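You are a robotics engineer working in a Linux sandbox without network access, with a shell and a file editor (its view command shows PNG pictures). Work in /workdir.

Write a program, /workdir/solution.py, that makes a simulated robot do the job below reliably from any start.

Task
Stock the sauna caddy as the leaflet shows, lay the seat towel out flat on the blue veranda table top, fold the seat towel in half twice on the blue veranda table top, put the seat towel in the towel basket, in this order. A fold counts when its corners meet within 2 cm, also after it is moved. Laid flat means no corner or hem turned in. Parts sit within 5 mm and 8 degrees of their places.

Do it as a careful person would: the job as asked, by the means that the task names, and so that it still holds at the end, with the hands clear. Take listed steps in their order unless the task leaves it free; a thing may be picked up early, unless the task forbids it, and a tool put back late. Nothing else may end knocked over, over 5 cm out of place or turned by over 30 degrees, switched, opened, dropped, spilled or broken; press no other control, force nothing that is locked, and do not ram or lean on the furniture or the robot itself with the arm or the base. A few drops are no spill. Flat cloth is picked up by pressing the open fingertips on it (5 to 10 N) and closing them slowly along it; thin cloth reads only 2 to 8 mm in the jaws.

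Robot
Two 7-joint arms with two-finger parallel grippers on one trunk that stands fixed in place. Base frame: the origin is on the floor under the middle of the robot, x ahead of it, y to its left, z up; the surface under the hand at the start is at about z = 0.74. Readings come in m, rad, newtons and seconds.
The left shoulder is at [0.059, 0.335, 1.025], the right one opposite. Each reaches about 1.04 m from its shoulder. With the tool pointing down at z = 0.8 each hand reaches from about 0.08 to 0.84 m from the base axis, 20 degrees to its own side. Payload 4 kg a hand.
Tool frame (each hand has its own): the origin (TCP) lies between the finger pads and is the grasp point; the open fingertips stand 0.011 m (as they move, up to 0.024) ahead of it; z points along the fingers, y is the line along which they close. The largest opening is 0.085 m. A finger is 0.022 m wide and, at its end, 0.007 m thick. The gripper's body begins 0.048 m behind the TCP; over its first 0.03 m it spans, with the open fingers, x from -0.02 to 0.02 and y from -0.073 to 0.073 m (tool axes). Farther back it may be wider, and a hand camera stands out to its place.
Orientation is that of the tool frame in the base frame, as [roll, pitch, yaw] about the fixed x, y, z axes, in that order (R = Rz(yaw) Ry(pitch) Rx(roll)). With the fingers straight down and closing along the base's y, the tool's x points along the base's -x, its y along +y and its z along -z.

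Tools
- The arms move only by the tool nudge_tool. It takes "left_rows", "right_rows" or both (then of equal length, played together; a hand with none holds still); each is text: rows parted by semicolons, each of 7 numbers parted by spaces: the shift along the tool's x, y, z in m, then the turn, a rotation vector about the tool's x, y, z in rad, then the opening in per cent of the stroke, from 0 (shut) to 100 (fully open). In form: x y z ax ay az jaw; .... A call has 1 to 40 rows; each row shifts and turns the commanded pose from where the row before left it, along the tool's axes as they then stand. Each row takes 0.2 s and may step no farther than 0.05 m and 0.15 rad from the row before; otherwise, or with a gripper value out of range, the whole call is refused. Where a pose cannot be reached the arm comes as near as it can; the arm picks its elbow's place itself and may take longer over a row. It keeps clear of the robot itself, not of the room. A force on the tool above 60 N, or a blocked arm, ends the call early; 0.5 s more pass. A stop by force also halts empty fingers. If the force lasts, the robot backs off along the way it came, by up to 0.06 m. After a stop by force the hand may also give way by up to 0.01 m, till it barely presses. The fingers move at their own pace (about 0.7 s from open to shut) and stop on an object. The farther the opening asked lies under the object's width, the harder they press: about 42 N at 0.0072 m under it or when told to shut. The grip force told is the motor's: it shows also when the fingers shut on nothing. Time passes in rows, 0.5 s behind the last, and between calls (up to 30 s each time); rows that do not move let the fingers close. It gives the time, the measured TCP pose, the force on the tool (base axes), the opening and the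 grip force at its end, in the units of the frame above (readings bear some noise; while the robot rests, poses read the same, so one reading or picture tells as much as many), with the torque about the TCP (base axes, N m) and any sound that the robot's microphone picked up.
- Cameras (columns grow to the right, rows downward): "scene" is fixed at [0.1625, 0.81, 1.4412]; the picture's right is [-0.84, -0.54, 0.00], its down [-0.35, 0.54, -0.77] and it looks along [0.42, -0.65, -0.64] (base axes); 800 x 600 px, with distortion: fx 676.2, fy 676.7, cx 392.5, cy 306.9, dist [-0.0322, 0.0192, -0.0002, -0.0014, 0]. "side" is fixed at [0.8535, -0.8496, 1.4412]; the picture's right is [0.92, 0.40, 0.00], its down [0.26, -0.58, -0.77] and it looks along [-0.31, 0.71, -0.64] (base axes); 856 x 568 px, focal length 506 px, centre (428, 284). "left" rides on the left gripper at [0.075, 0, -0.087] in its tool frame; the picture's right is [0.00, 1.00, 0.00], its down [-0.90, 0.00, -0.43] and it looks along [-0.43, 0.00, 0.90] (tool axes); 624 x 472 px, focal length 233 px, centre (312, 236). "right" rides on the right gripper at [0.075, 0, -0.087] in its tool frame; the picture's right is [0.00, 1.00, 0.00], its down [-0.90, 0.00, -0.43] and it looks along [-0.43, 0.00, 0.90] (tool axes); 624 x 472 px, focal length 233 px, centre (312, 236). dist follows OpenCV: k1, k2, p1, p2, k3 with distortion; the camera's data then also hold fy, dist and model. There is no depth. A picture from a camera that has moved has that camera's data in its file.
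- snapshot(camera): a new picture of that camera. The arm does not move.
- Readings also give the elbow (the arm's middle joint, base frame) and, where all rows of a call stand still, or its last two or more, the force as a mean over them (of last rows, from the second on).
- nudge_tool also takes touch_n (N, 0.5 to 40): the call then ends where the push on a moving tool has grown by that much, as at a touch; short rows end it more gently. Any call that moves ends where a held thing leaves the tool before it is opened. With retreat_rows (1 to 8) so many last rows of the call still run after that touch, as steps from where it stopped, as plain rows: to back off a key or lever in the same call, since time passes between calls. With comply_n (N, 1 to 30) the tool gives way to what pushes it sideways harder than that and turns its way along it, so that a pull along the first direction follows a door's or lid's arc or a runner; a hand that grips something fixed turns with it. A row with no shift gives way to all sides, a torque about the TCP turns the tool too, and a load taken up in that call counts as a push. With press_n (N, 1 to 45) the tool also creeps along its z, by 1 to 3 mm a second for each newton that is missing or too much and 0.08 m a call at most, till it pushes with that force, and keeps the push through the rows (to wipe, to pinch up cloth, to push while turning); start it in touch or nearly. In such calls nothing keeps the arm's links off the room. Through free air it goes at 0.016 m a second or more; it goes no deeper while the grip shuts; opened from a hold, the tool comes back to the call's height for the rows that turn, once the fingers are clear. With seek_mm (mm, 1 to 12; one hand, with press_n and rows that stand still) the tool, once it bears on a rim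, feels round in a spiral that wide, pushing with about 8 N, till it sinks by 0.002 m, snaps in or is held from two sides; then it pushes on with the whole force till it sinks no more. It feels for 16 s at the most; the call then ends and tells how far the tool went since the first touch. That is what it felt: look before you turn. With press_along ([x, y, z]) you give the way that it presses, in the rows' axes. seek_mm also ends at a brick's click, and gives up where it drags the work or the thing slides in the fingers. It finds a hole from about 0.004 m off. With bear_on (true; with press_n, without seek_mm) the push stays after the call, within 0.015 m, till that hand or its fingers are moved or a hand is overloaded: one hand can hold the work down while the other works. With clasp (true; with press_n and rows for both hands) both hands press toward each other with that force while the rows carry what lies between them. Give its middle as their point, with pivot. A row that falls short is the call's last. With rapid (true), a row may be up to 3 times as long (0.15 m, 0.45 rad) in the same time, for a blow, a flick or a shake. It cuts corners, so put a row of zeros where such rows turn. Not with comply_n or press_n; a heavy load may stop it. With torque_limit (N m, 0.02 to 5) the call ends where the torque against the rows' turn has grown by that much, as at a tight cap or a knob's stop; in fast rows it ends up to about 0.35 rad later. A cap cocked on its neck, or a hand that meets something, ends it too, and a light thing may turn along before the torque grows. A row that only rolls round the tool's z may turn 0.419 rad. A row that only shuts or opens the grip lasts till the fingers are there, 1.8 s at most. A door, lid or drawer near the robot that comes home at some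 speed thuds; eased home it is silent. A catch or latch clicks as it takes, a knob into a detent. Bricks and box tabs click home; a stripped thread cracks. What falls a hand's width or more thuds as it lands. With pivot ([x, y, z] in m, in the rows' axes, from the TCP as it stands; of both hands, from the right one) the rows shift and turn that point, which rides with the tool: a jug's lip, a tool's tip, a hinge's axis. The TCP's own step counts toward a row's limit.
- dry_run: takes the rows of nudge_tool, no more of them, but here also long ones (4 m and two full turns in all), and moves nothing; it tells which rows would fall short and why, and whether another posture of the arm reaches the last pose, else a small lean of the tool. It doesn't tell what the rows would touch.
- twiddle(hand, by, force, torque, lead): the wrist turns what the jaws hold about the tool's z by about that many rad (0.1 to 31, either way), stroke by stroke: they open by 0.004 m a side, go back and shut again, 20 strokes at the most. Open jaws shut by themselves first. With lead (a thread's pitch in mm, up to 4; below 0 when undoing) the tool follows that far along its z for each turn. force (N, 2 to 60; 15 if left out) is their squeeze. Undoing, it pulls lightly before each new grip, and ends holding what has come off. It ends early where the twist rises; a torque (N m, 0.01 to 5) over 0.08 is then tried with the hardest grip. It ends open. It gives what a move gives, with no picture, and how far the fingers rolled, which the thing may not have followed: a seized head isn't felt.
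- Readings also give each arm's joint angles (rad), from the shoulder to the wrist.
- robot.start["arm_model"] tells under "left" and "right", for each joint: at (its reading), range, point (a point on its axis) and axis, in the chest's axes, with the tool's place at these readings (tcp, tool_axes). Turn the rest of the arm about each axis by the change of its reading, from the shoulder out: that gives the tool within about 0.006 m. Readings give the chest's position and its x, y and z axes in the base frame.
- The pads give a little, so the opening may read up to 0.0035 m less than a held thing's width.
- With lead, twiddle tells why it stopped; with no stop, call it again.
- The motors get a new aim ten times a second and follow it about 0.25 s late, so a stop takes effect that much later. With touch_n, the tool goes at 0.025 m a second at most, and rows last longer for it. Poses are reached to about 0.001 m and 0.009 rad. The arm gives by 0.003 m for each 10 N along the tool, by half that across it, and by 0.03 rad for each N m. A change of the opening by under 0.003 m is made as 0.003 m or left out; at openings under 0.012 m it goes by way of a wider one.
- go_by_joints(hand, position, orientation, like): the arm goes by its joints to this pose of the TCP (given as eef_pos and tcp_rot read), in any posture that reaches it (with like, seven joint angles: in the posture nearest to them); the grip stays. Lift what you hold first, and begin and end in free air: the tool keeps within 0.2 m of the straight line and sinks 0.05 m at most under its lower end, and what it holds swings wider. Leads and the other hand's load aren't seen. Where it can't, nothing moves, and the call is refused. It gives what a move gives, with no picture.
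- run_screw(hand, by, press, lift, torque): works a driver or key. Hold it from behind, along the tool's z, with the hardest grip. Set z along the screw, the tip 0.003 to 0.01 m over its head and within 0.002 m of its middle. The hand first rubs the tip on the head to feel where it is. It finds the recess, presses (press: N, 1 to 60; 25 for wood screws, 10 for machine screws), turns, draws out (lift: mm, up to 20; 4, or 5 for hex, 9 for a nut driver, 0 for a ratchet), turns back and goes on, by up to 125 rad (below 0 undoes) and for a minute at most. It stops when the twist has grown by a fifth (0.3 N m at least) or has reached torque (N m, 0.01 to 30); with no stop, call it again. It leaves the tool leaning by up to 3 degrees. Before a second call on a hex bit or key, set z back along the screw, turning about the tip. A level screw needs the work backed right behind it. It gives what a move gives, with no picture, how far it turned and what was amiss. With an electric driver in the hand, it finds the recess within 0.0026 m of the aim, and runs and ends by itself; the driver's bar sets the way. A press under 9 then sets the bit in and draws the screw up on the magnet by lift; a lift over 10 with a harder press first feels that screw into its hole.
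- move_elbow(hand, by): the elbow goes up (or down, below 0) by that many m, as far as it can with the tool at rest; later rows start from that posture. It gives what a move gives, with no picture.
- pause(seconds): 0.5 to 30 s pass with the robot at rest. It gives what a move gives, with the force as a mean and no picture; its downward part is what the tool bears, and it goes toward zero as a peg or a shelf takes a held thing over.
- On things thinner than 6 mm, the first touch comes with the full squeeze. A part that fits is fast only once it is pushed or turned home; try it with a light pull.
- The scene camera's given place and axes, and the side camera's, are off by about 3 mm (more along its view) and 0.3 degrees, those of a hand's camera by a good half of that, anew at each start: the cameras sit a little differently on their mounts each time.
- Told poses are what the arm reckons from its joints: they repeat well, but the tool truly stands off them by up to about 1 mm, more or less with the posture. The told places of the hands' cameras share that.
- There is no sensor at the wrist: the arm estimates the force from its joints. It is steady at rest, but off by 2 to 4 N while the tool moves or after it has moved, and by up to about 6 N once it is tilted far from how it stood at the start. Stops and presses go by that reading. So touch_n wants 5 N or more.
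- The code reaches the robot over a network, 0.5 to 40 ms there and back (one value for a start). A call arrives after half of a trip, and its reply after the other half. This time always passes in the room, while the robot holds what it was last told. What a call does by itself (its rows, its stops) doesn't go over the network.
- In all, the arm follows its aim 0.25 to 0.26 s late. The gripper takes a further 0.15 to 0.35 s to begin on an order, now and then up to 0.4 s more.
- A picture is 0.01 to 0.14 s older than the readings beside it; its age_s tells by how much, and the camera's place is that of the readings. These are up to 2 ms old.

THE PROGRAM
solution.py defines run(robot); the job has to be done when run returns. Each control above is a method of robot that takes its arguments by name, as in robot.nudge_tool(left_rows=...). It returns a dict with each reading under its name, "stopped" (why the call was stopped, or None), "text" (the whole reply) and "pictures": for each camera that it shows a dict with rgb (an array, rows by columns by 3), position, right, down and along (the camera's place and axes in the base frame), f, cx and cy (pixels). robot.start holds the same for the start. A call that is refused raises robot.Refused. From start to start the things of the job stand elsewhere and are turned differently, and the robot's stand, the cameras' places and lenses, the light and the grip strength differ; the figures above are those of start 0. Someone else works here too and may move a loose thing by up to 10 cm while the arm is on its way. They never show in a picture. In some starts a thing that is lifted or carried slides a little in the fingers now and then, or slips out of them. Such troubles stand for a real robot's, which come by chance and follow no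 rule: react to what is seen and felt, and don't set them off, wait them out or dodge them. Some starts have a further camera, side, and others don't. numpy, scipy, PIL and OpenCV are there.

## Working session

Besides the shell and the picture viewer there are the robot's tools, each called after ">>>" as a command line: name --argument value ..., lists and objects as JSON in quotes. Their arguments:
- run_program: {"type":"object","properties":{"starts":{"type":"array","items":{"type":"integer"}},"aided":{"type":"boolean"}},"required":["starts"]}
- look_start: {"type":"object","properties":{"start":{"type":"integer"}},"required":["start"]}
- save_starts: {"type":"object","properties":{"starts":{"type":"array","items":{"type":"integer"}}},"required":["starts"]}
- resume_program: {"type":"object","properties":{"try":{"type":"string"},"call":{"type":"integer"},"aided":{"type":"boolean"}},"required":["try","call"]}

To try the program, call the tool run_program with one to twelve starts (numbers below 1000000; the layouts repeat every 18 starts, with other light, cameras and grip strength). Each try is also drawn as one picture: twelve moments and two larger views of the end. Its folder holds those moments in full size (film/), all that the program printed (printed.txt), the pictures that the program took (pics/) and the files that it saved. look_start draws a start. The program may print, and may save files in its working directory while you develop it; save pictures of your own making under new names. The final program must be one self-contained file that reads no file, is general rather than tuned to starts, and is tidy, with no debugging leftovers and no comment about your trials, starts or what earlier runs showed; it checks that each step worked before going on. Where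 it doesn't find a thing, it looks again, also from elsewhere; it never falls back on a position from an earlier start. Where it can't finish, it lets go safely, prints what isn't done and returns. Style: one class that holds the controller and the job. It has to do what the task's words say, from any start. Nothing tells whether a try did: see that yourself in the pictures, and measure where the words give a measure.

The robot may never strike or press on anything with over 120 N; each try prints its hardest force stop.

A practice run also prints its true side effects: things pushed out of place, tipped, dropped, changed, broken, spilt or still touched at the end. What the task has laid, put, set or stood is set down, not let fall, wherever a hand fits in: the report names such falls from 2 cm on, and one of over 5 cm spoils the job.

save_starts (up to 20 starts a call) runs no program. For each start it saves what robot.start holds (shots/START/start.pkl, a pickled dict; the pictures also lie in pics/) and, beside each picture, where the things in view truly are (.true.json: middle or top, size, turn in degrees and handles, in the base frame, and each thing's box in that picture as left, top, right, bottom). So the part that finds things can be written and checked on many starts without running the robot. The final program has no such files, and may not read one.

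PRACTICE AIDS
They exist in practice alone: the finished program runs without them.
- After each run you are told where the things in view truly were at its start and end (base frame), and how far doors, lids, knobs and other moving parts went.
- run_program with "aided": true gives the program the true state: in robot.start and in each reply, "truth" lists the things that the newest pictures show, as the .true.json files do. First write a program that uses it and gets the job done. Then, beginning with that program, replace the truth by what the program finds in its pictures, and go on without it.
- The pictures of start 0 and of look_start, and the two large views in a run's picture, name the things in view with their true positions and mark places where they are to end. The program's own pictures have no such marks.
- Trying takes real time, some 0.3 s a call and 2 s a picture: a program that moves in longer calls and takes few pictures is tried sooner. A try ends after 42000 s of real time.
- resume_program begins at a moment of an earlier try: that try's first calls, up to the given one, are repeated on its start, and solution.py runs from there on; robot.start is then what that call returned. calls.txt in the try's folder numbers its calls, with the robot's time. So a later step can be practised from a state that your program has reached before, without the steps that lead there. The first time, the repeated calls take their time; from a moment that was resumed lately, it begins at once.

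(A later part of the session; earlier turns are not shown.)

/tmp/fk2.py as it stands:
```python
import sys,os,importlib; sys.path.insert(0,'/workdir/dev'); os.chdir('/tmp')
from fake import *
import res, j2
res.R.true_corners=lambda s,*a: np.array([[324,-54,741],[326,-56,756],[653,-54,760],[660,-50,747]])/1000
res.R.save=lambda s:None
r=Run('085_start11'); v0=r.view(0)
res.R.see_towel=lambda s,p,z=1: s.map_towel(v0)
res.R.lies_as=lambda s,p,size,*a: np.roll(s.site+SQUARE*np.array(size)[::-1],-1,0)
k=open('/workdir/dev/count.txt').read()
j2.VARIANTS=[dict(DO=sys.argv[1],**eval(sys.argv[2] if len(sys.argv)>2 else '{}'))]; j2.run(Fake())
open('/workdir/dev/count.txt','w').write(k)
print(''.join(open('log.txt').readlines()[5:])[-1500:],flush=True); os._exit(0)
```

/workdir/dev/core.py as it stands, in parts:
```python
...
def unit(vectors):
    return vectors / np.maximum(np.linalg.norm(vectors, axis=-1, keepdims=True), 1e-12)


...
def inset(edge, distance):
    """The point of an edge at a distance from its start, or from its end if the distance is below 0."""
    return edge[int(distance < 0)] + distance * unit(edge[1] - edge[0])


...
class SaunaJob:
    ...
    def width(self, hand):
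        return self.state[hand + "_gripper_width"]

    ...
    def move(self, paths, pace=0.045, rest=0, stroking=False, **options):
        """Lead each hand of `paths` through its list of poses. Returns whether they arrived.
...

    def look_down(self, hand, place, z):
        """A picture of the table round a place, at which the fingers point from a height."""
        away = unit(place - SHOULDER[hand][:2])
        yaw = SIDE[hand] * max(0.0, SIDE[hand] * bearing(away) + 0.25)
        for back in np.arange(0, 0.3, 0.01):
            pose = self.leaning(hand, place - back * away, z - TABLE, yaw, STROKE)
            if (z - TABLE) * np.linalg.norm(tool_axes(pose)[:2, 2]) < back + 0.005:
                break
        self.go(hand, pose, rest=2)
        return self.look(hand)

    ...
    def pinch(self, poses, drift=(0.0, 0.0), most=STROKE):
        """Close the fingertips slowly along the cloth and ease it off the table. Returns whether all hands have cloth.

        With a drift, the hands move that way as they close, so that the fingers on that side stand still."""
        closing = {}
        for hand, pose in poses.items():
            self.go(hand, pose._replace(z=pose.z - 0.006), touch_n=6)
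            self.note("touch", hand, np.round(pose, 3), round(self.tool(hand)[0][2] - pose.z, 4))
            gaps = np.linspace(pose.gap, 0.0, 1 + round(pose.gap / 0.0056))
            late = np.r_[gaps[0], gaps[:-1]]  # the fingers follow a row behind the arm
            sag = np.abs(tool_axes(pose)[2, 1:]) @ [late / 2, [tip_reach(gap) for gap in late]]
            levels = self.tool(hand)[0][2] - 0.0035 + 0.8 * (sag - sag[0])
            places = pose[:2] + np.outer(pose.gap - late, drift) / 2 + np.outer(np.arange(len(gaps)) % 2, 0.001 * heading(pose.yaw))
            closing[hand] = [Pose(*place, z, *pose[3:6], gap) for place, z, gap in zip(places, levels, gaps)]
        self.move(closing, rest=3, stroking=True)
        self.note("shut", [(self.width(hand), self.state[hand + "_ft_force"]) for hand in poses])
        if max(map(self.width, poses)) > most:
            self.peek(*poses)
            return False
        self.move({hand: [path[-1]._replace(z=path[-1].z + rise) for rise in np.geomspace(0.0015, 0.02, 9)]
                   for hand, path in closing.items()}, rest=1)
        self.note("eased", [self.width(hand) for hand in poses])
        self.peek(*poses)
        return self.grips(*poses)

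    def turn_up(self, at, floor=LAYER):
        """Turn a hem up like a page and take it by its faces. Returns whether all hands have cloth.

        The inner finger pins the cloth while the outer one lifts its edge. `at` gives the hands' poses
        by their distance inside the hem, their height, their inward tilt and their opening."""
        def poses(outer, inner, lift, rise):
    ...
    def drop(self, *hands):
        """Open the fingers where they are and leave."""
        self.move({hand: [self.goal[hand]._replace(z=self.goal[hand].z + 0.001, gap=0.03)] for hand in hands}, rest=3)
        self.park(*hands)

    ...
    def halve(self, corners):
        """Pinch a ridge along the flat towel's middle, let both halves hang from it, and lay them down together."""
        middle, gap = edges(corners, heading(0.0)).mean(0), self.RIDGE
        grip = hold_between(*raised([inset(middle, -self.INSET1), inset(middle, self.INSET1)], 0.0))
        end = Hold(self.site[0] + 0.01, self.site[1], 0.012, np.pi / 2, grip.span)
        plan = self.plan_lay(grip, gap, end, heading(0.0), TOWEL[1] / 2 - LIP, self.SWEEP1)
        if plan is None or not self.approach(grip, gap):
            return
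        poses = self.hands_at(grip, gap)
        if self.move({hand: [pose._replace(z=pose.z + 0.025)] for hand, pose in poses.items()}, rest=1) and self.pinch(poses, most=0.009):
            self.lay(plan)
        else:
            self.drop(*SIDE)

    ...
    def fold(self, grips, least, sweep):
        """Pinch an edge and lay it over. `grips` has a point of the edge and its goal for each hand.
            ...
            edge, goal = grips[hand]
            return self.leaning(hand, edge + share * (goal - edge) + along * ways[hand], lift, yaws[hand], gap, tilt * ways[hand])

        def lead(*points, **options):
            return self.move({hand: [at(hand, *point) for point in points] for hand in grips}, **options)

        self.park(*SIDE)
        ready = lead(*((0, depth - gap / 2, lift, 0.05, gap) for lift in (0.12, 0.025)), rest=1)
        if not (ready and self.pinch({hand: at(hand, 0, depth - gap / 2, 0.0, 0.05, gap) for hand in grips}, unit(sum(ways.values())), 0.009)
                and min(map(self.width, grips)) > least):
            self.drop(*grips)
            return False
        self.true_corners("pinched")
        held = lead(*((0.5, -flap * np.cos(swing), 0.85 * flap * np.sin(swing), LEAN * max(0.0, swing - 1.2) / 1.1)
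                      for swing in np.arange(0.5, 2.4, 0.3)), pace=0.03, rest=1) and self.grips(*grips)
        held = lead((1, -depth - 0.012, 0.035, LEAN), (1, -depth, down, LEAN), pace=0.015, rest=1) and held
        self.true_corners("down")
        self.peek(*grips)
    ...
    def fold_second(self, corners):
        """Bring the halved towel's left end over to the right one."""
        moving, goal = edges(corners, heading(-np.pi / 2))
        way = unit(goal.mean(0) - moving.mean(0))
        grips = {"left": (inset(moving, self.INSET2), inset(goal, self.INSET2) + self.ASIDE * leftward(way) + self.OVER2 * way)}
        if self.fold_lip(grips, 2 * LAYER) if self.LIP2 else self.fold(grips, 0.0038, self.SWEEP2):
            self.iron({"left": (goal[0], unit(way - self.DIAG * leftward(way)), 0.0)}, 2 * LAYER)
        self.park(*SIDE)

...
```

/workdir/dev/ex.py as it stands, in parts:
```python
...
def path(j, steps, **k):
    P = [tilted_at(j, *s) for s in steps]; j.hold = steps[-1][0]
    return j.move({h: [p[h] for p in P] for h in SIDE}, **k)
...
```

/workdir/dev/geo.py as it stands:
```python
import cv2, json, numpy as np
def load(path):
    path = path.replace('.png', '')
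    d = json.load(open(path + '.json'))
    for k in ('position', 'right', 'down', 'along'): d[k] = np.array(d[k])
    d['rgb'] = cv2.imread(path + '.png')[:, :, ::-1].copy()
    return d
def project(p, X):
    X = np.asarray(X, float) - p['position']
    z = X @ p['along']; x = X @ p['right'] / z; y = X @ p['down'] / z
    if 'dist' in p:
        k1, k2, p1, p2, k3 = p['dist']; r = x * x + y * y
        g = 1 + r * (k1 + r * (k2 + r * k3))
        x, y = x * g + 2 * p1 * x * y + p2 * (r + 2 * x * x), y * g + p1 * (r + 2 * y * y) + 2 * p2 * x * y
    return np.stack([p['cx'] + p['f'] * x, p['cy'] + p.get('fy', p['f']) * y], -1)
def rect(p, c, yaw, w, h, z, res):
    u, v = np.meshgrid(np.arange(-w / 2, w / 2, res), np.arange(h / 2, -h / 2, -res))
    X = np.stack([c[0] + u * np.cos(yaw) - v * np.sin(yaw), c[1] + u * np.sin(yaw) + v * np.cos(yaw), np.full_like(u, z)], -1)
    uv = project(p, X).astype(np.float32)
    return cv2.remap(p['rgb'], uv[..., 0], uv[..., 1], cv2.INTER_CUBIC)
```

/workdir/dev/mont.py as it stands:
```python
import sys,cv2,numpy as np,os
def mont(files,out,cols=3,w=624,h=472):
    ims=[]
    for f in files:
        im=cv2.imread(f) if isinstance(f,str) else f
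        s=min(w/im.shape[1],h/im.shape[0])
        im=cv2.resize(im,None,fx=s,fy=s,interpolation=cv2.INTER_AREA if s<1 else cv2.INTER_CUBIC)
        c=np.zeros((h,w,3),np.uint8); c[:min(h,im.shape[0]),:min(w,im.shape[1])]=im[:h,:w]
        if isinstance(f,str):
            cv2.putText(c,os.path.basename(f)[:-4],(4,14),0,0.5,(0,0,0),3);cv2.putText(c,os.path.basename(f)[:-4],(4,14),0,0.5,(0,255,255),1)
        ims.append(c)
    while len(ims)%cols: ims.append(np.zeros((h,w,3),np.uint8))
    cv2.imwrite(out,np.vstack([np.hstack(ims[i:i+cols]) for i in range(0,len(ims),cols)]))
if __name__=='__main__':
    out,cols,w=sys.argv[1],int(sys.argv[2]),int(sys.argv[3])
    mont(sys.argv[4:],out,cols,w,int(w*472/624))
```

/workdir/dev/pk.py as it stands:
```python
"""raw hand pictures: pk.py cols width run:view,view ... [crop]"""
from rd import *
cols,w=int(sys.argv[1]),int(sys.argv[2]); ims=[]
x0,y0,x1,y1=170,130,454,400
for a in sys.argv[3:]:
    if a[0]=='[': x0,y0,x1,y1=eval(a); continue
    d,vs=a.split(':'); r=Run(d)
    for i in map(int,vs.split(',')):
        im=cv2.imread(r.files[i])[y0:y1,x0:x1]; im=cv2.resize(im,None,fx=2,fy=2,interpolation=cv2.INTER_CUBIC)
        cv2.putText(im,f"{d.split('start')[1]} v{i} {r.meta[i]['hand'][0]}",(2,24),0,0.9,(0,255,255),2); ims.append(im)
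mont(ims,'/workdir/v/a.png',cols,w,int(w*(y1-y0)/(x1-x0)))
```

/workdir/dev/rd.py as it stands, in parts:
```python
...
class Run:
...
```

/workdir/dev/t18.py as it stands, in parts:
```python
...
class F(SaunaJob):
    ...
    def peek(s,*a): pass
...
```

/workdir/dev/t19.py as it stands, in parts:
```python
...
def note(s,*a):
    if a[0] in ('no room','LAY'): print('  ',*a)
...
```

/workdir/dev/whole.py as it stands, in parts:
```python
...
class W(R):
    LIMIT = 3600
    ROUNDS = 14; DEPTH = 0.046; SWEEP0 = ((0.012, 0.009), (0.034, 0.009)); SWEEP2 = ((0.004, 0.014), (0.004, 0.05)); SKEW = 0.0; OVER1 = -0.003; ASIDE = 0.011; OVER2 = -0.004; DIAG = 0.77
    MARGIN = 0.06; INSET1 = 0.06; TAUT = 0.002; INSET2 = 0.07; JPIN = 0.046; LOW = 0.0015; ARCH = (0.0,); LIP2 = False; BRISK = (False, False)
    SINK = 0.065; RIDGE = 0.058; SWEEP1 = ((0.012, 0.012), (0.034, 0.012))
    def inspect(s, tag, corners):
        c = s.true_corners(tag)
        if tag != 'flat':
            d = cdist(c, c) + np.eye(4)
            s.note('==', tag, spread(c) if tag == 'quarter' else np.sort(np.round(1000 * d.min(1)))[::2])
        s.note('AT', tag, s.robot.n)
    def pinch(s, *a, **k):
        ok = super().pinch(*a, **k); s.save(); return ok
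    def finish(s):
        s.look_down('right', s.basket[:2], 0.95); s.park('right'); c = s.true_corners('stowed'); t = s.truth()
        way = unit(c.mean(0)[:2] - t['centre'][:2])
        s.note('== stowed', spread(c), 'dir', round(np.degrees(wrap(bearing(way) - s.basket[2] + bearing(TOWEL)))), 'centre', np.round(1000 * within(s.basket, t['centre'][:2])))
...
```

View /workdir/v/a.png

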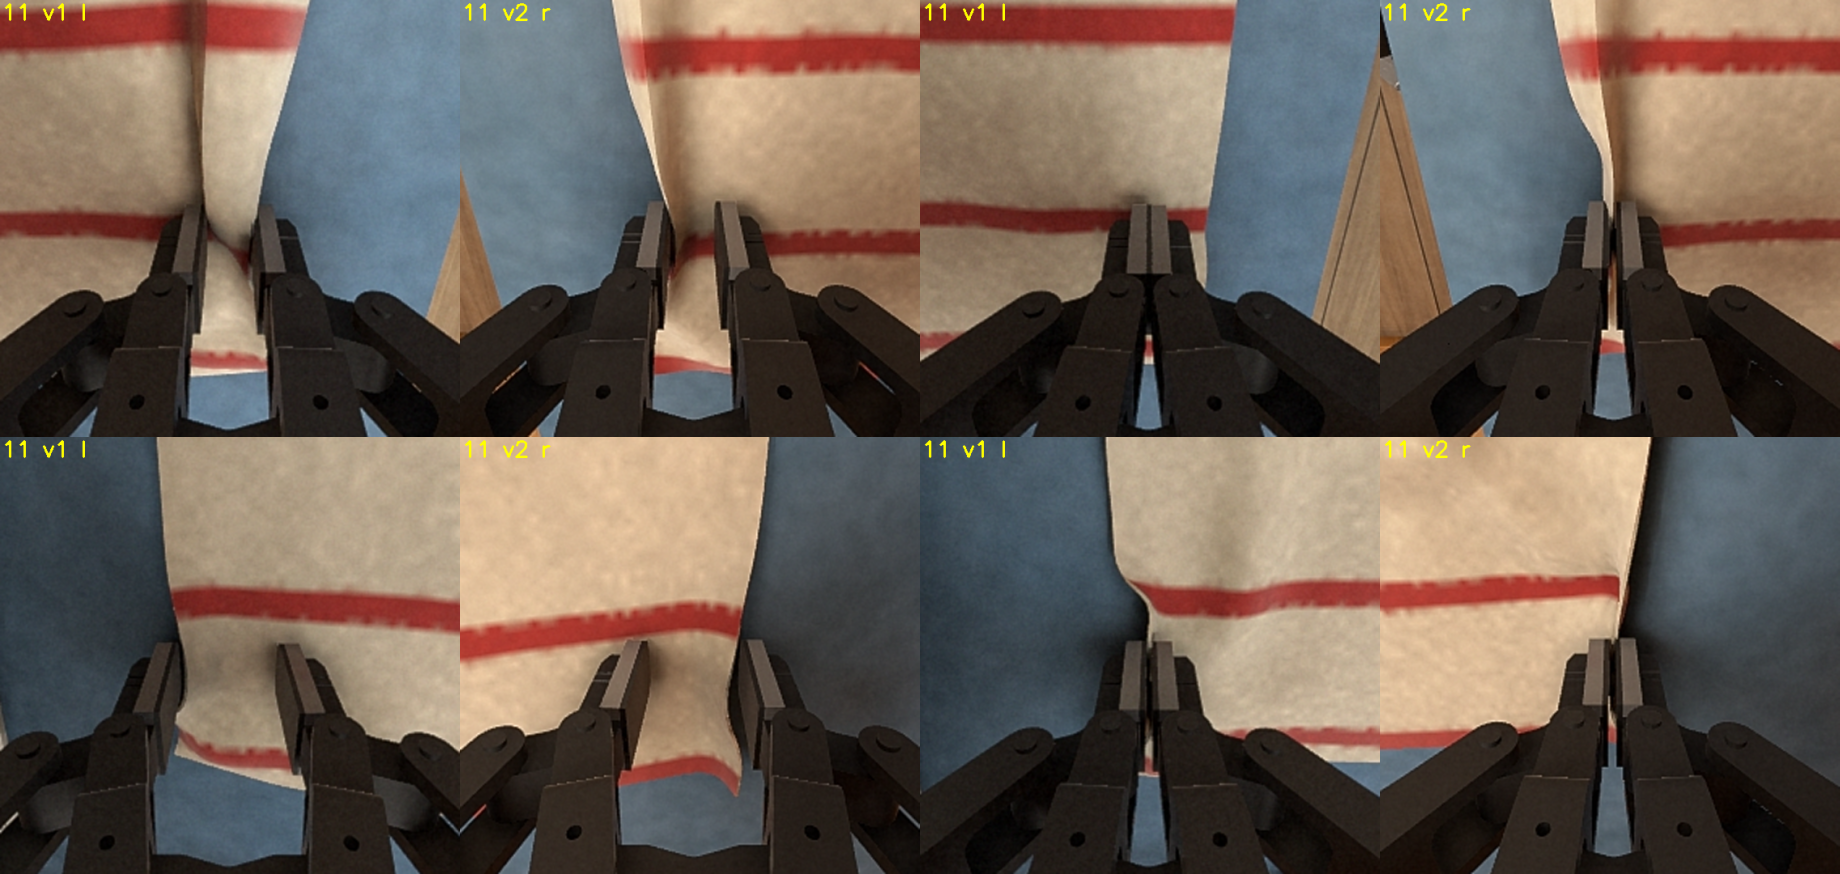

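```bash
cd /workdir/dev; for s in 19 23 30 31 33 35; do echo s$s; grep -A6 "STEP second" ../runs/084_start$s/log.txt | grep "shut\|eased" | head -4 | cut -c1-90 | paste - - ; done; python pk.py 4 460 '[150,60,474,380]' 091_start11:7 084_start35:79 084_start30:82 084_start31:119,121 084_start19:79 084_start33:119 084_start23:78
```

```text
s19
[294 v78 t495 r1704] shut [(0.0123, [1.0, 1.0, 12.9])]	[305 v80 t515 r1771] shut [(0.0112, [2.7, 1.8, 11.3])]
[316 v82 t537 r1842] shut [(0.0112, [2.6, 1.1, 11.4])]	[327 v84 t558 r1913] shut [(0.0112, [1.2, 1.4, 11.7])]
s23
[275 v77 t450 r1305] shut [(0.0031, [-0.8, 3.1, 10.8])]	[276 v77 t452 r1333] eased [0.0027]
[287 v79 t471 r1397] shut [(0.0054, [-2.7, 2.8, 11.5])]	[288 v79 t474 r1426] eased [0.0027]
s30
[298 v81 t485 r1471] shut [(0.0073, [-1.3, 5.5, 16.9])]	[299 v81 t487 r1501] eased [0.0067]
s31
[439 v118 t742 r2717] shut [(0.0104, [1.8, 5.0, 12.9])]	[450 v120 t761 r2784] shut [(0.0065, [0.8, 4.0, 13.1])]
[451 v120 t764 r2808] eased [0.006]	
s33
[412 v118 t716 r2327] shut [(0.0125, [1.9, 4.6, 10.1])]	[423 v120 t735 r2399] shut [(0.0099, [2.1, 4.0, 10.3])]
[434 v122 t754 r2455] shut [(0.0103, [1.7, 3.4, 10.5])]	
s35
[291 v78 t495 r1637] shut [(0.0085, [-0.5, 4.3, 15.1])]	[292 v78 t498 r1674] eased [0.0049]
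```

View /workdir/v/a.png

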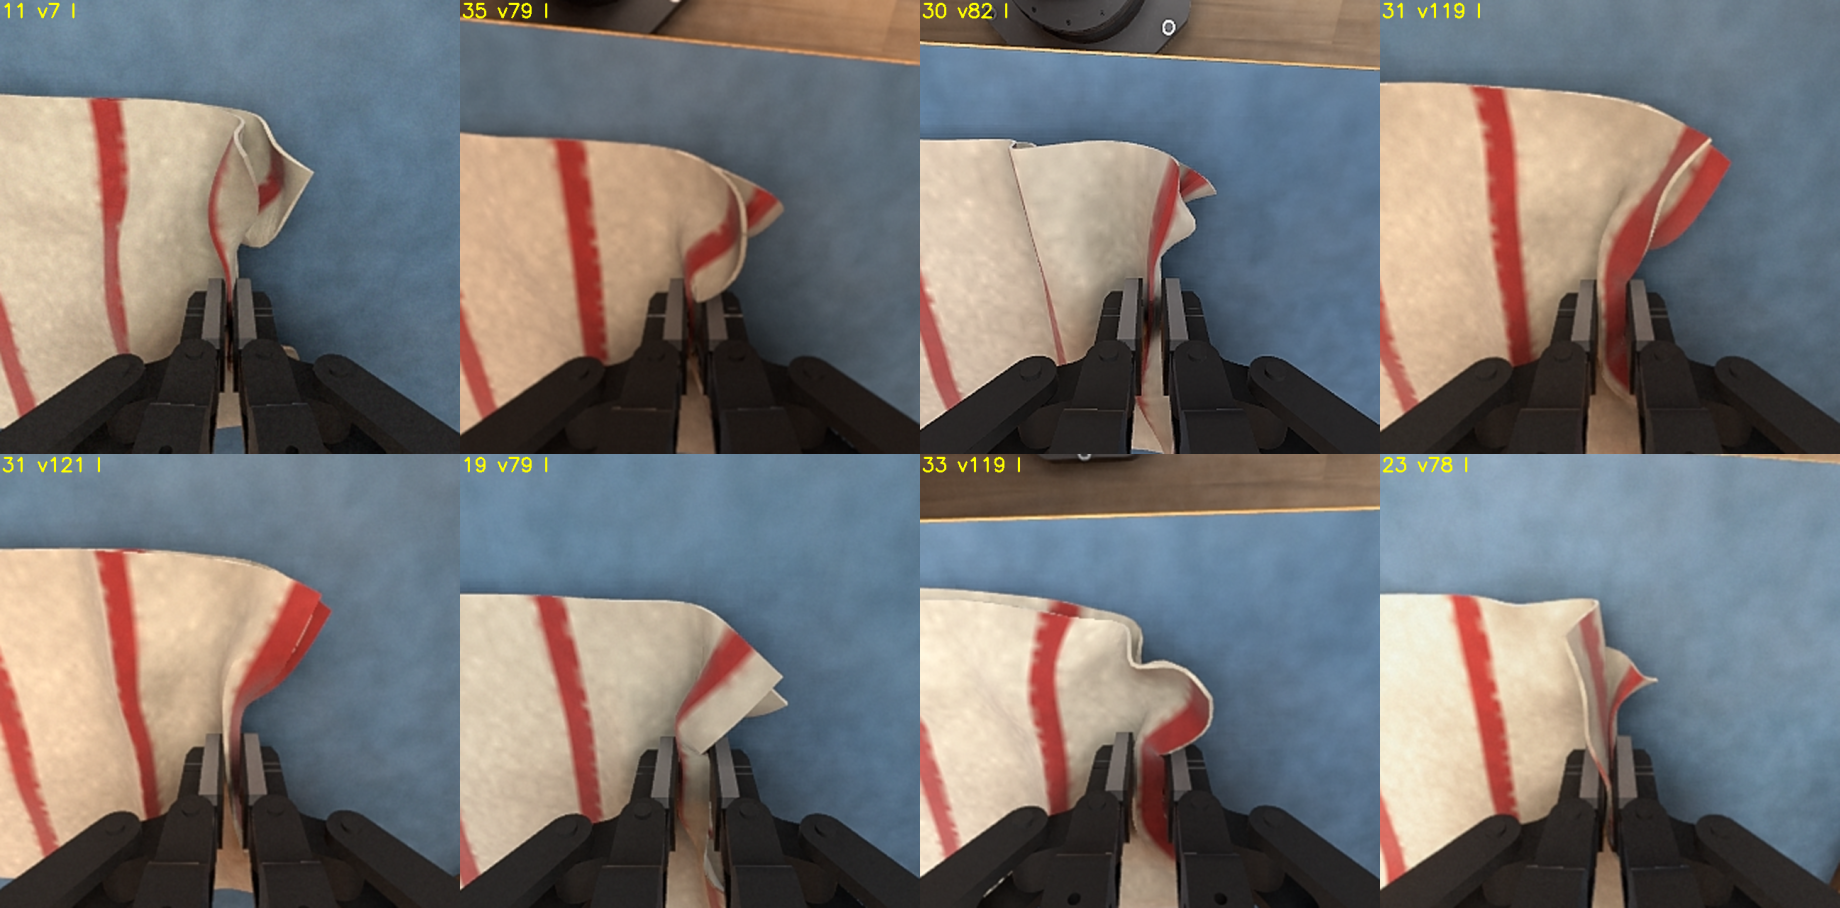

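```bash
cd /workdir/dev
python - <<'E'
s=open('core.py').read()
old=s[s.index('        self.note("shut", [(self.width(hand)'):s.index('        self.move({hand: [path[-1]._replace(z=path[-1].z + rise) for rise in np.geomspace')]
new='''        self.note("shut", [(self.width(hand), self.state[hand + "_ft_force"]) for hand in poses])
        for _ in range(self.CHEWS):
            jammed = [hand for hand in poses if self.width(hand) > most]
            if jammed:
                self.peek(*jammed)
                for rise, slack, rest in ((self.CHEW[0], None, 0), (self.CHEW[0], self.CHEW[1], 3), (self.CHEW[2], 0.0, 0), (self.CHEW[2], None, 4)):
                    self.move({hand: [closing[hand][-1]._replace(z=closing[hand][-1].z + rise,
                                                                 gap=0.0 if slack is None else self.width(hand) + slack)] for hand in jammed},
                              rest=rest, stroking=True)
                    if slack: self.peek(*jammed)
                self.note("chewed", [(self.width(hand), self.state[hand + "_ft_force"]) for hand in poses])
        if max(map(self.width, poses)) > most + self.LAX:
            self.peek(*poses)
            return False
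'''
s=s.replace(old,new)
s=s.replace('''inset(middle, -self.INSET1), inset(middle, self.INSET1)''','''inset(middle, -self.INSET0), inset(middle, self.INSET0)''')
s=s.replace("unit(sum(ways.values())), 0.009)\n","unit(sum(ways.values())), self.MOST)\n")
s=s.replace("self.fold(grips, 0.0038, self.SWEEP2)","self.fold(grips, self.LEAST, self.SWEEP2)")
open('core.py','w').write(s)
w=open('whole.py').read()
w=w.replace("    SINK = 0.065;","    INSET0 = 0.019; CHEWS = 3; CHEW = (0.005, 0.009, 0.002); MOST = 0.007; LAX = 0.002; LEAST = 0.002\n    SINK = 0.065;")
open('whole.py','w').write(w)
E
echo "[dict(DO='halve second stow')]" > variants.txt; python /tmp/fk2.py 'halve second' 2>&1 | tail -8
```

```text
[20 v1 t0 r0] touch left [ 0.478  0.224  0.761  0.026 -0.    -0.05   0.058] -0.006
[21 v1 t0 r0] shut [(0.005, [0.0, 0.0, 0.0])]
[22 v1 t0 r0] eased [0.005]
[30 v4 t0 r0] iron ['left'] [0]
[32 v4 t0 r0] level left -0.004
[37 v5 t0 r0] == quarter 336
[37 v5 t0 r0] AT quarter 37
```

>>> resume_program --try "015_start11" --call 224 --aided true

```text
start 11: the program ran to its end; ended at 532 s after 85 calls; force stops 0; side effects: none; picture: runs/092_start11/film.png
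truly, at the start (base frame, m): sauna caddy middle [0.518, 0.431, 0.751], turned -89.0 degrees; brown scent bottle middle [0.473, 0.252, 0.785], turned -10.0 degrees; green scent bottle middle [0.456, 0.054, 0.785], turned 76.0 degrees; grey scent bottle middle [0.583, 0.138, 0.785], turned 20.0 degrees; foot balm pot middle [0.299, 0.191, 0.766], turned 135.0 degrees; round yellow soap middle [0.364, 0.019, 0.758], turned -65.0 degrees; round bath brush middle [0.482, 0.181, 0.773], turned -59.0 degrees; berry cordial can middle [0.591, 0.212, 0.786], turned 46.0 degrees; berry cordial can middle [0.641, -0.006, 0.786], turned 26.0 degrees; seat towel middle [0.446, -0.115, 0.759], its own corners [[0.456, -0.01, 0.741], [0.511, -0.158, 0.741], [0.392, -0.23, 0.742], [0.347, -0.063, 0.756]], 27% lying open; blue veranda table top top [0.62, -0.05, 0.74], turned -90.0 degrees; towel basket top [0.538, -0.43, 0.745], turned -114.0 degrees; towel basket middle [0.538, -0.43, 0.76], turned -114.0 degrees; sauna caddy leaflet middle [0.83, 0.223, 0.873], turned -95.0 degrees
truly, at the end (base frame, m): sauna caddy middle [0.518, 0.431, 0.751], turned -89.0 degrees; brown scent bottle middle [0.561, 0.468, 0.793], turned -92.0 degrees; green scent bottle middle [0.563, 0.397, 0.793], turned 136.0 degrees; grey scent bottle middle [0.483, 0.466, 0.793], turned 19.0 degrees; foot balm pot middle [0.484, 0.395, 0.774], turned 135.0 degrees; round yellow soap middle [0.405, 0.463, 0.766], turned -65.0 degrees; round bath brush middle [0.407, 0.393, 0.781], turned -59.0 degrees; berry cordial can middle [0.639, 0.399, 0.794], turned 39.0 degrees; berry cordial can middle [0.637, 0.47, 0.794], turned 25.0 degrees; seat towel middle [0.529, -0.432, 0.749], its own corners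 [[0.608, -0.534, 0.75], [0.597, -0.539, 0.747], [0.594, -0.534, 0.746], [0.6, -0.535, 0.756]], 26% lying open; blue veranda table top top [0.62, -0.05, 0.74], turned -90.0 degrees; towel basket top [0.538, -0.43, 0.745], turned -114.0 degrees; towel basket middle [0.538, -0.43, 0.76], turned -114.0 degrees
```

```bash
cd /workdir/dev; cut -c1-200 ../runs/092_start11/log.txt | tail -n +7; cat > al.py <<'E'
"""all hand pictures of a run: al.py run cols width [first last]"""
from rd import *
r=Run(sys.argv[1]); cols,w=int(sys.argv[2]),int(sys.argv[3]); lo,hi=map(int,sys.argv[4:6]) if len(sys.argv)>4 else (0,999); ims=[]
for i,m in enumerate(r.meta):
    if lo<=i<=hi:
        im=cv2.imread(r.files[i]); im=im[60:380,150:474] if m['by']=='peek' else im[0:320,150:474] if m['by']=='look_down' and m['tool'][0][2]>1.05 else im[0:400,110:514]
        im=cv2.resize(im,(w,w),interpolation=cv2.INTER_CUBIC); cv2.putText(im,f"v{i} {m['hand'][0]}",(2,24),0,0.8,(0,255,255),2); ims.append(im)
mont(ims,'/workdir/v/a.png',cols,w,w)
E
python al.py 092_start11 5 370
```

```text
[2 v0 t393 r2] T round open 0.99 top 0.751 [[0.32, 0.268, 0.744], [0.321, -0.161, 0.75], [0.653, -0.158, 0.749], [0.655, 0.273, 0.744]]
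[2 v0 t393 r2] sheet [ 5. -0. -1.  4.] stray 5.3 area 1.018
[7 v0 t404 r17] touch left [0.491 0.252 0.759 1.564 0.    0.    0.058] 0.0016
[8 v0 t406 r25] touch right [ 0.488 -0.142  0.759 -1.578  0.     0.     0.058] 0.0017
[9 v0 t409 r43] shut [(0.005, [0.6, 1.1, 6.3]), (0.005, [1.6, -0.4, 8.4])]
[10 v0 t412 r63] eased [0.0025, 0.0025]
[13 v2 t416 r89] hung True [0.0025, 0.0025]
[14 v2 t416 r90] C hung [[245, 239, 43], [235, -191, 49], [281, -185, 57], [251, 239, 44]] 0.953
[16 v2 t418 r103] C sunk [[231, 241, -72], [219, -190, -65], [268, -184, -62], [237, 241, -71]] 0.838
[18 v2 t422 r127] C down [[351, 235, 13], [360, -195, 11], [365, -196, 0], [357, 240, 4]] 0.768
[23 v2 t429 r147] C half [[350, 233, 13], [365, -196, 11], [369, -197, 0], [356, 238, 3]] 0.754
[23 v2 t429 r147] == half [12. 13.]
[23 v2 t429 r147] AT half 23
[25 v3 t431 r151] T round open 0.51 top 0.754 [[0.35, 0.233, 0.754], [0.365, -0.196, 0.752], [0.369, -0.197, 0.741], [0.356, 0.238, 0.744]]
[25 v3 t431 r151] sheet [9. 4. 2. 2.] stray 4.7 area 1.049
[28 v3 t438 r161] touch left [ 0.423  0.224  0.761  0.048  0.    -0.05   0.058] 0.0001
[29 v3 t441 r189] shut [(0.0076, [0.6, 2.7, 11.1])]
[35 v5 t447 r235] chewed [(0.0065, [-1.8, -3.2, 21.3])]
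[36 v5 t449 r254] eased [0.0061]
[38 v6 t449 r256] C pinched [[358, 218, 31], [364, -191, 11], [368, -192, 0], [367, 222, 23]] 0.772
[41 v6 t455 r306] C down [[375, -128, 34], [363, -192, 11], [367, -193, 0], [384, -125, 26]] 0.775
[47 v8 t459 r320] C left [[376, -197, 13], [362, -193, 8], [367, -193, 0], [380, -189, 13]] 0.76
[47 v8 t459 r320] iron ['left'] [0]
[49 v8 t464 r329] level left -0.0013
[55 v9 t476 r375] C quarter [[375, -196, 5], [361, -192, 0], [368, -190, 0], [376, -190, 10]] 0.758
[55 v9 t476 r375] == quarter 18
[55 v9 t476 r375] AT quarter 55
[57 v10 t479 r378] T round open 0.26 top 0.758 [[0.375, -0.196, 0.746], [0.361, -0.192, 0.741], [0.368, -0.19, 0.741], [0.376, -0.19, 0.751]]
[57 v10 t479 r378] sheet [10. 14. -1.  3.] stray 7.6 area 1.092
[60 v10 t491 r396] touch right [ 0.375 -0.18   0.757 -3.777 -0.    -0.06   0.074] -0.0001
[61 v10 t495 r429] shut [(0.0061, [0.0, -4.4, 17.6])]
[62 v10 t498 r451] eased [0.0047]
[64 v11 t498 r453] C pinched [[393, -152, 42], [389, -147, 7], [395, -152, 8], [393, -149, 51]] 0.792
[64 v11 t498 r453] tow -61 -61 [[0.398, -0.149], [0.374, -0.219], [0.394, -0.298], [0.46, -0.388], [0.571, -0.488]]
[66 v11 t501 r476] C third [[375, -246, 124], [370, -244, 90], [377, -247, 90], [375, -243, 133]] 0.874
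[68 v11 t503 r494] C two [[433, -358, 125], [428, -358, 90], [435, -358, 91], [431, -355, 133]] 0.874
[70 v11 t507 r534] C down [[574, -490, 59], [569, -492, 25], [575, -489, 25], [569, -488, 68]] 0.809
[74 v11 t512 r571] C left [[608, -536, 19], [598, -539, 5], [594, -537, 5], [600, -534, 24]] 0.767
[74 v11 t512 r571] iron ['right'] [0]
[76 v11 t515 r580] level right 0.0031
[85 v13 t532 r640] C stowed [[608, -534, 9], [597, -539, 6], [594, -534, 5], [600, -535, 15]] 0.767
[85 v13 t532 r640] == stowed 14 dir 6 centre [ -4. -10.]
```

View /workdir/v/a.png

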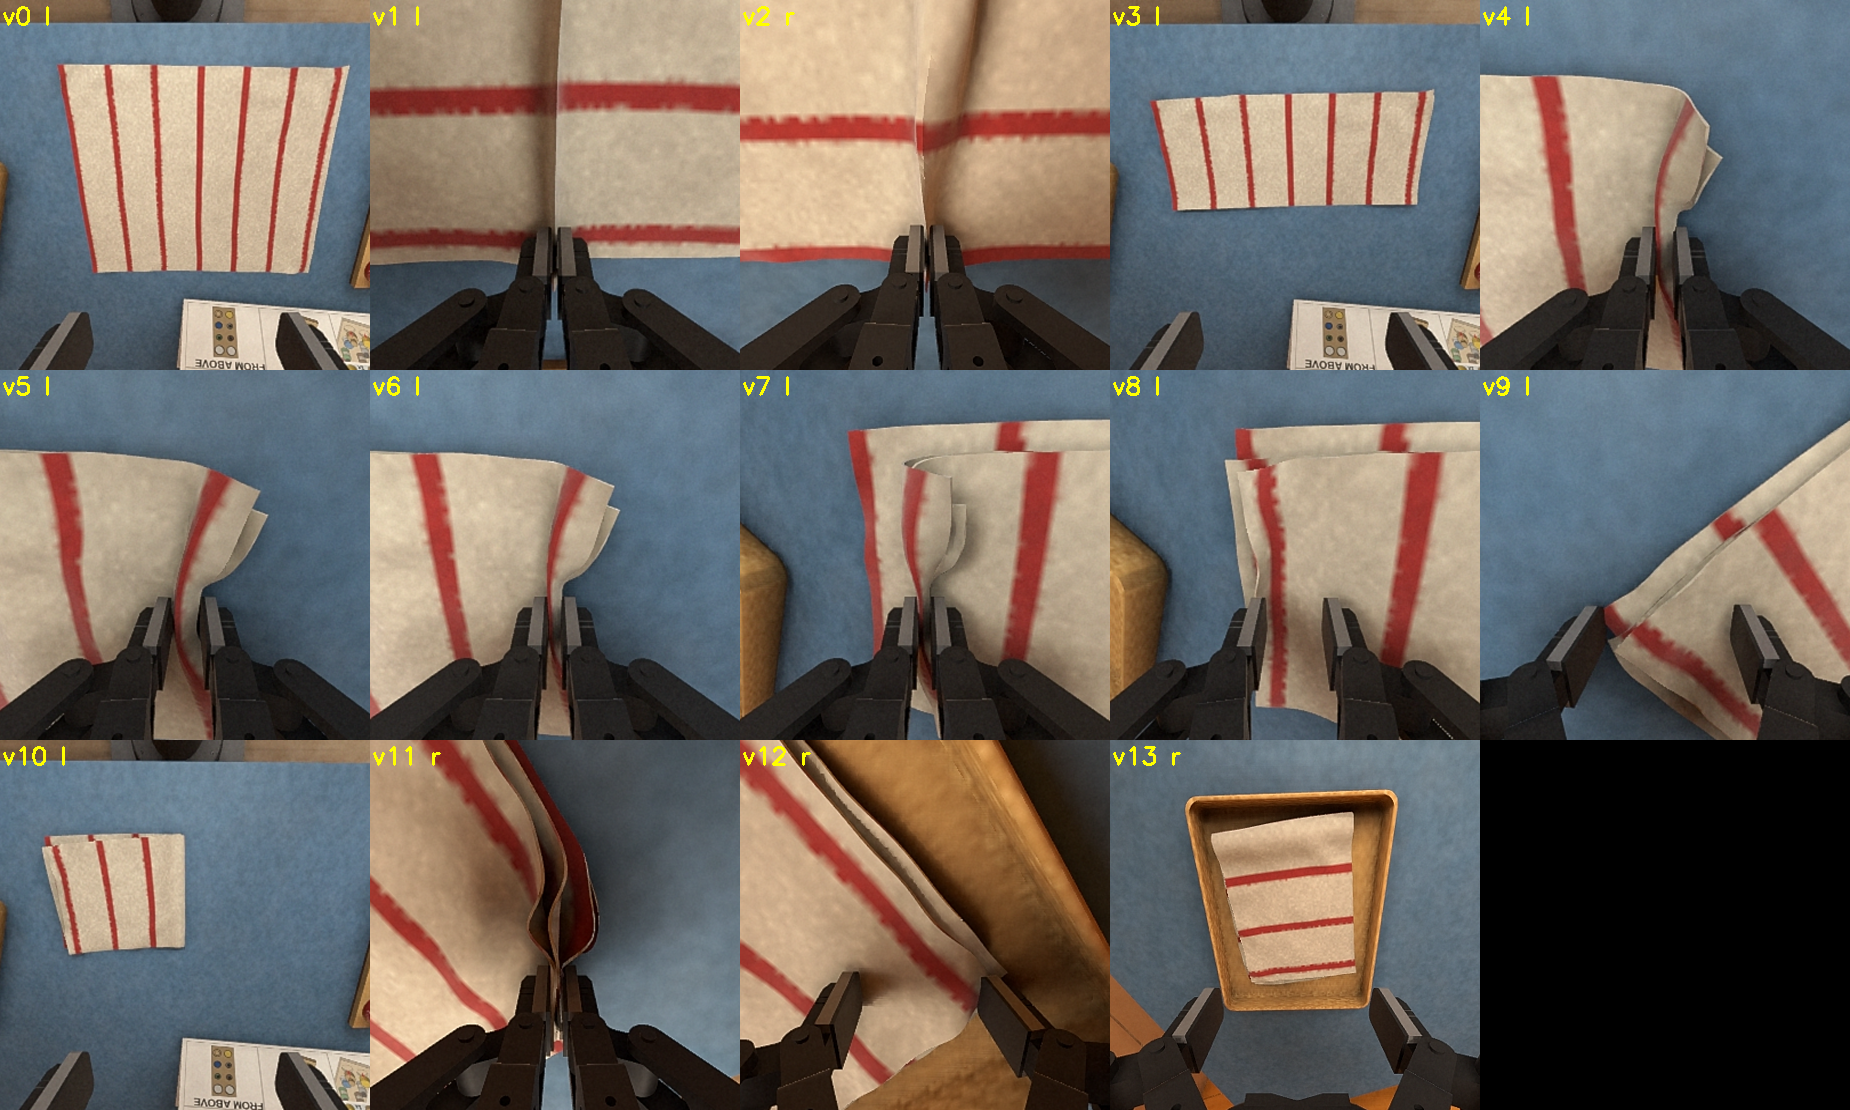

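```bash
cd /workdir/dev; a=$(grep -n "def plan_lay" core_084.py | cut -d: -f1); sed -n "$a,+62p" core_084.py | grep -v "^$" | cut -c1-190 | sed -n '14,60p'; a=$(grep -n "def lay_by_hem" core_084.py | cut -d: -f1); sed -n "$a,+30p" core_084.py | cut -c1-190; grep -n "SWEEP\|PLOUGH" core_084.py | cut -c1-200
```

```text
        A tilt pins the cloth under the forward or rear fingers. Returns whether both jaws have cloth."""
        poses = self.hands_at(hold, gap)
        drift = np.sign(hold.tilt) * forward(hold)
        self.park(*SIDE)
        self.hold = Hold(0.45, 0.0, 0.25, np.pi / 2, 0.5)
        ready = self.move({hand: [pose] for hand, pose in self.hands_at(self.hold, gap).items()})
        ready = ready and self.carry(hold._replace(lift=0.14), gap=gap)
        ready = ready and self.move({hand: [pose._replace(z=pose.z + 0.025)] for hand, pose in poses.items()}, rest=1)
        self.hold = shifted(hold, gap / 2 * drift, 0.02)
        return ready and self.pinch(poses, drift)
    def hang(self, *holds):
        """Lift the pinched cloth through some holds and let it come to rest. Returns whether both hands still have it."""
        hung = self.carry(self.hold._replace(lift=0.05), *holds, rest=5) and self.grips(*SIDE)
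        self.note("hung", hung, [self.width(hand) for hand in SIDE])
        self.true_corners("hung")
        return hung
    def lay(self, holds, gap):
        """Carry out a planned lay, if the jaws catch the cloth."""
        if not self.pinch_pair(holds[0], gap):
            self.drop(*SIDE)
        elif self.hang(*holds[1:4]) and self.carry(*holds[4:7]):
            self.release(*holds[7:])
        else:
            self.abandon()
    def release(self, hold, *sweep):
        """Open the fingers on the way to a hold, sweep on through more holds, and leave."""
        self.peek(*SIDE)
        self.carry(hold, gap=0.03, rest=3)
        if sweep:
            self.carry(*sweep, gap=0.03, pace=0.012)
        self.carry(self.hold._replace(lift=0.15, tilt=0.0), gap=0.03)
        self.park(*SIDE)
    def abandon(self):
        """Set down in the clear whatever the hands still hold."""
        holding = [hand for hand in SIDE if self.grips(hand)]
        if holding and all(self.goal[hand].gap == 0 for hand in SIDE):
            self.measure_hold()
            aside = sum(SIDE[hand] for hand in holding) * self.hold.span / 2
            self.carry(self.hold._replace(lift=max(self.hold.lift, 0.25)),
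                       Hold(self.site[0], self.site[1] - aside / 2, 0.4, np.pi / 2, self.hold.span))
        if len(holding) == 2:
            self.carry(Hold(self.site[0] + 0.08, self.site[1], 0.02, np.pi / 2, min(self.hold.span, 0.3)))
        elif holding:
    def lay_by_hem(self, hem, gently):
        """Take a hem with both hands and lay the towel out behind it. Returns whether there was room to try.

        Gently means away from the corners, since these keep the creases that a pinch gives them."""
        line = hem.line
        inward = leftward(line[-1] - line[0])
        margin, depth, gap = (self.MARGIN, self.DEPTH, self.DEPTH + 0.012) if gently else (0.014, 0.032, 0.04)
        ends = [spaced(way, margin)[1] + (depth - gap / 2) * inward for way in (line, line[::-1])]
        right, left = sorted(ends, key=lambda end: end[1] + 0.4 * end[0] * (line[0, 1] + line[-1, 1]) / 2)
        grip = hold_between(*raised([left, right], 0.0))
        grip = grip._replace(tilt=0.05 * gently * np.sign(inward @ forward(grip)))
        if hem.drop == TOWEL[1]:
            flip = not (self.flipped and self.ALTERNATE) if gently else inward[0] > 0 or hem.merit > 0.8
            angle, way = np.pi / 2, heading(0.0 if flip == (inward[0] > 0) else np.pi)
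        else:
            angle = 0.0 if left[0] > right[0] else np.pi
            way = heading(angle + np.pi / 2)
        ahead = np.sign(way @ heading(angle - np.pi / 2))
        flip = ahead * (inward @ forward(grip)) > 0
        lift, sweep = (0.004, ((0.018, 0.004),)) if not gently else (0.01, self.SWEEP1 if flip else self.SWEEP0)
        for short in depth + np.array([0.0, 0.02, 0.04]):
            end = Hold(*(self.site + (hem.drop / 2 - short) * way), lift, angle, grip.span, LEAN * ahead * gently)
            holds = self.plan_lay(grip, gap, end, way, hem.drop - depth + 0.01, sweep)
            if holds is not None:
                self.note("LAY", "gently" if gently else "corners", "flip" if flip else "keep", way.round(), hem.drop)
                self.last_held, self.flipped = np.array(end[:2]), flip
                self.lay(holds, gap)
                return True
        return False

    def stroke(self, hand, tip, way, floor):
1305:        lift, sweep = (0.004, ((0.018, 0.004),)) if not gently else (0.01, self.SWEEP1 if flip else self.SWEEP0)
1423:                      for hand, end in SIDE.items()}, 0.0007, self.SWEEP1):
1431:        if self.fold({"left": (inset(moving, self.INSET2), inset(goal, self.INSET2) + self.ASIDE * leftward(way) + self.OVER2 * way)}, 0.0027, self.SWEEP2):
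```

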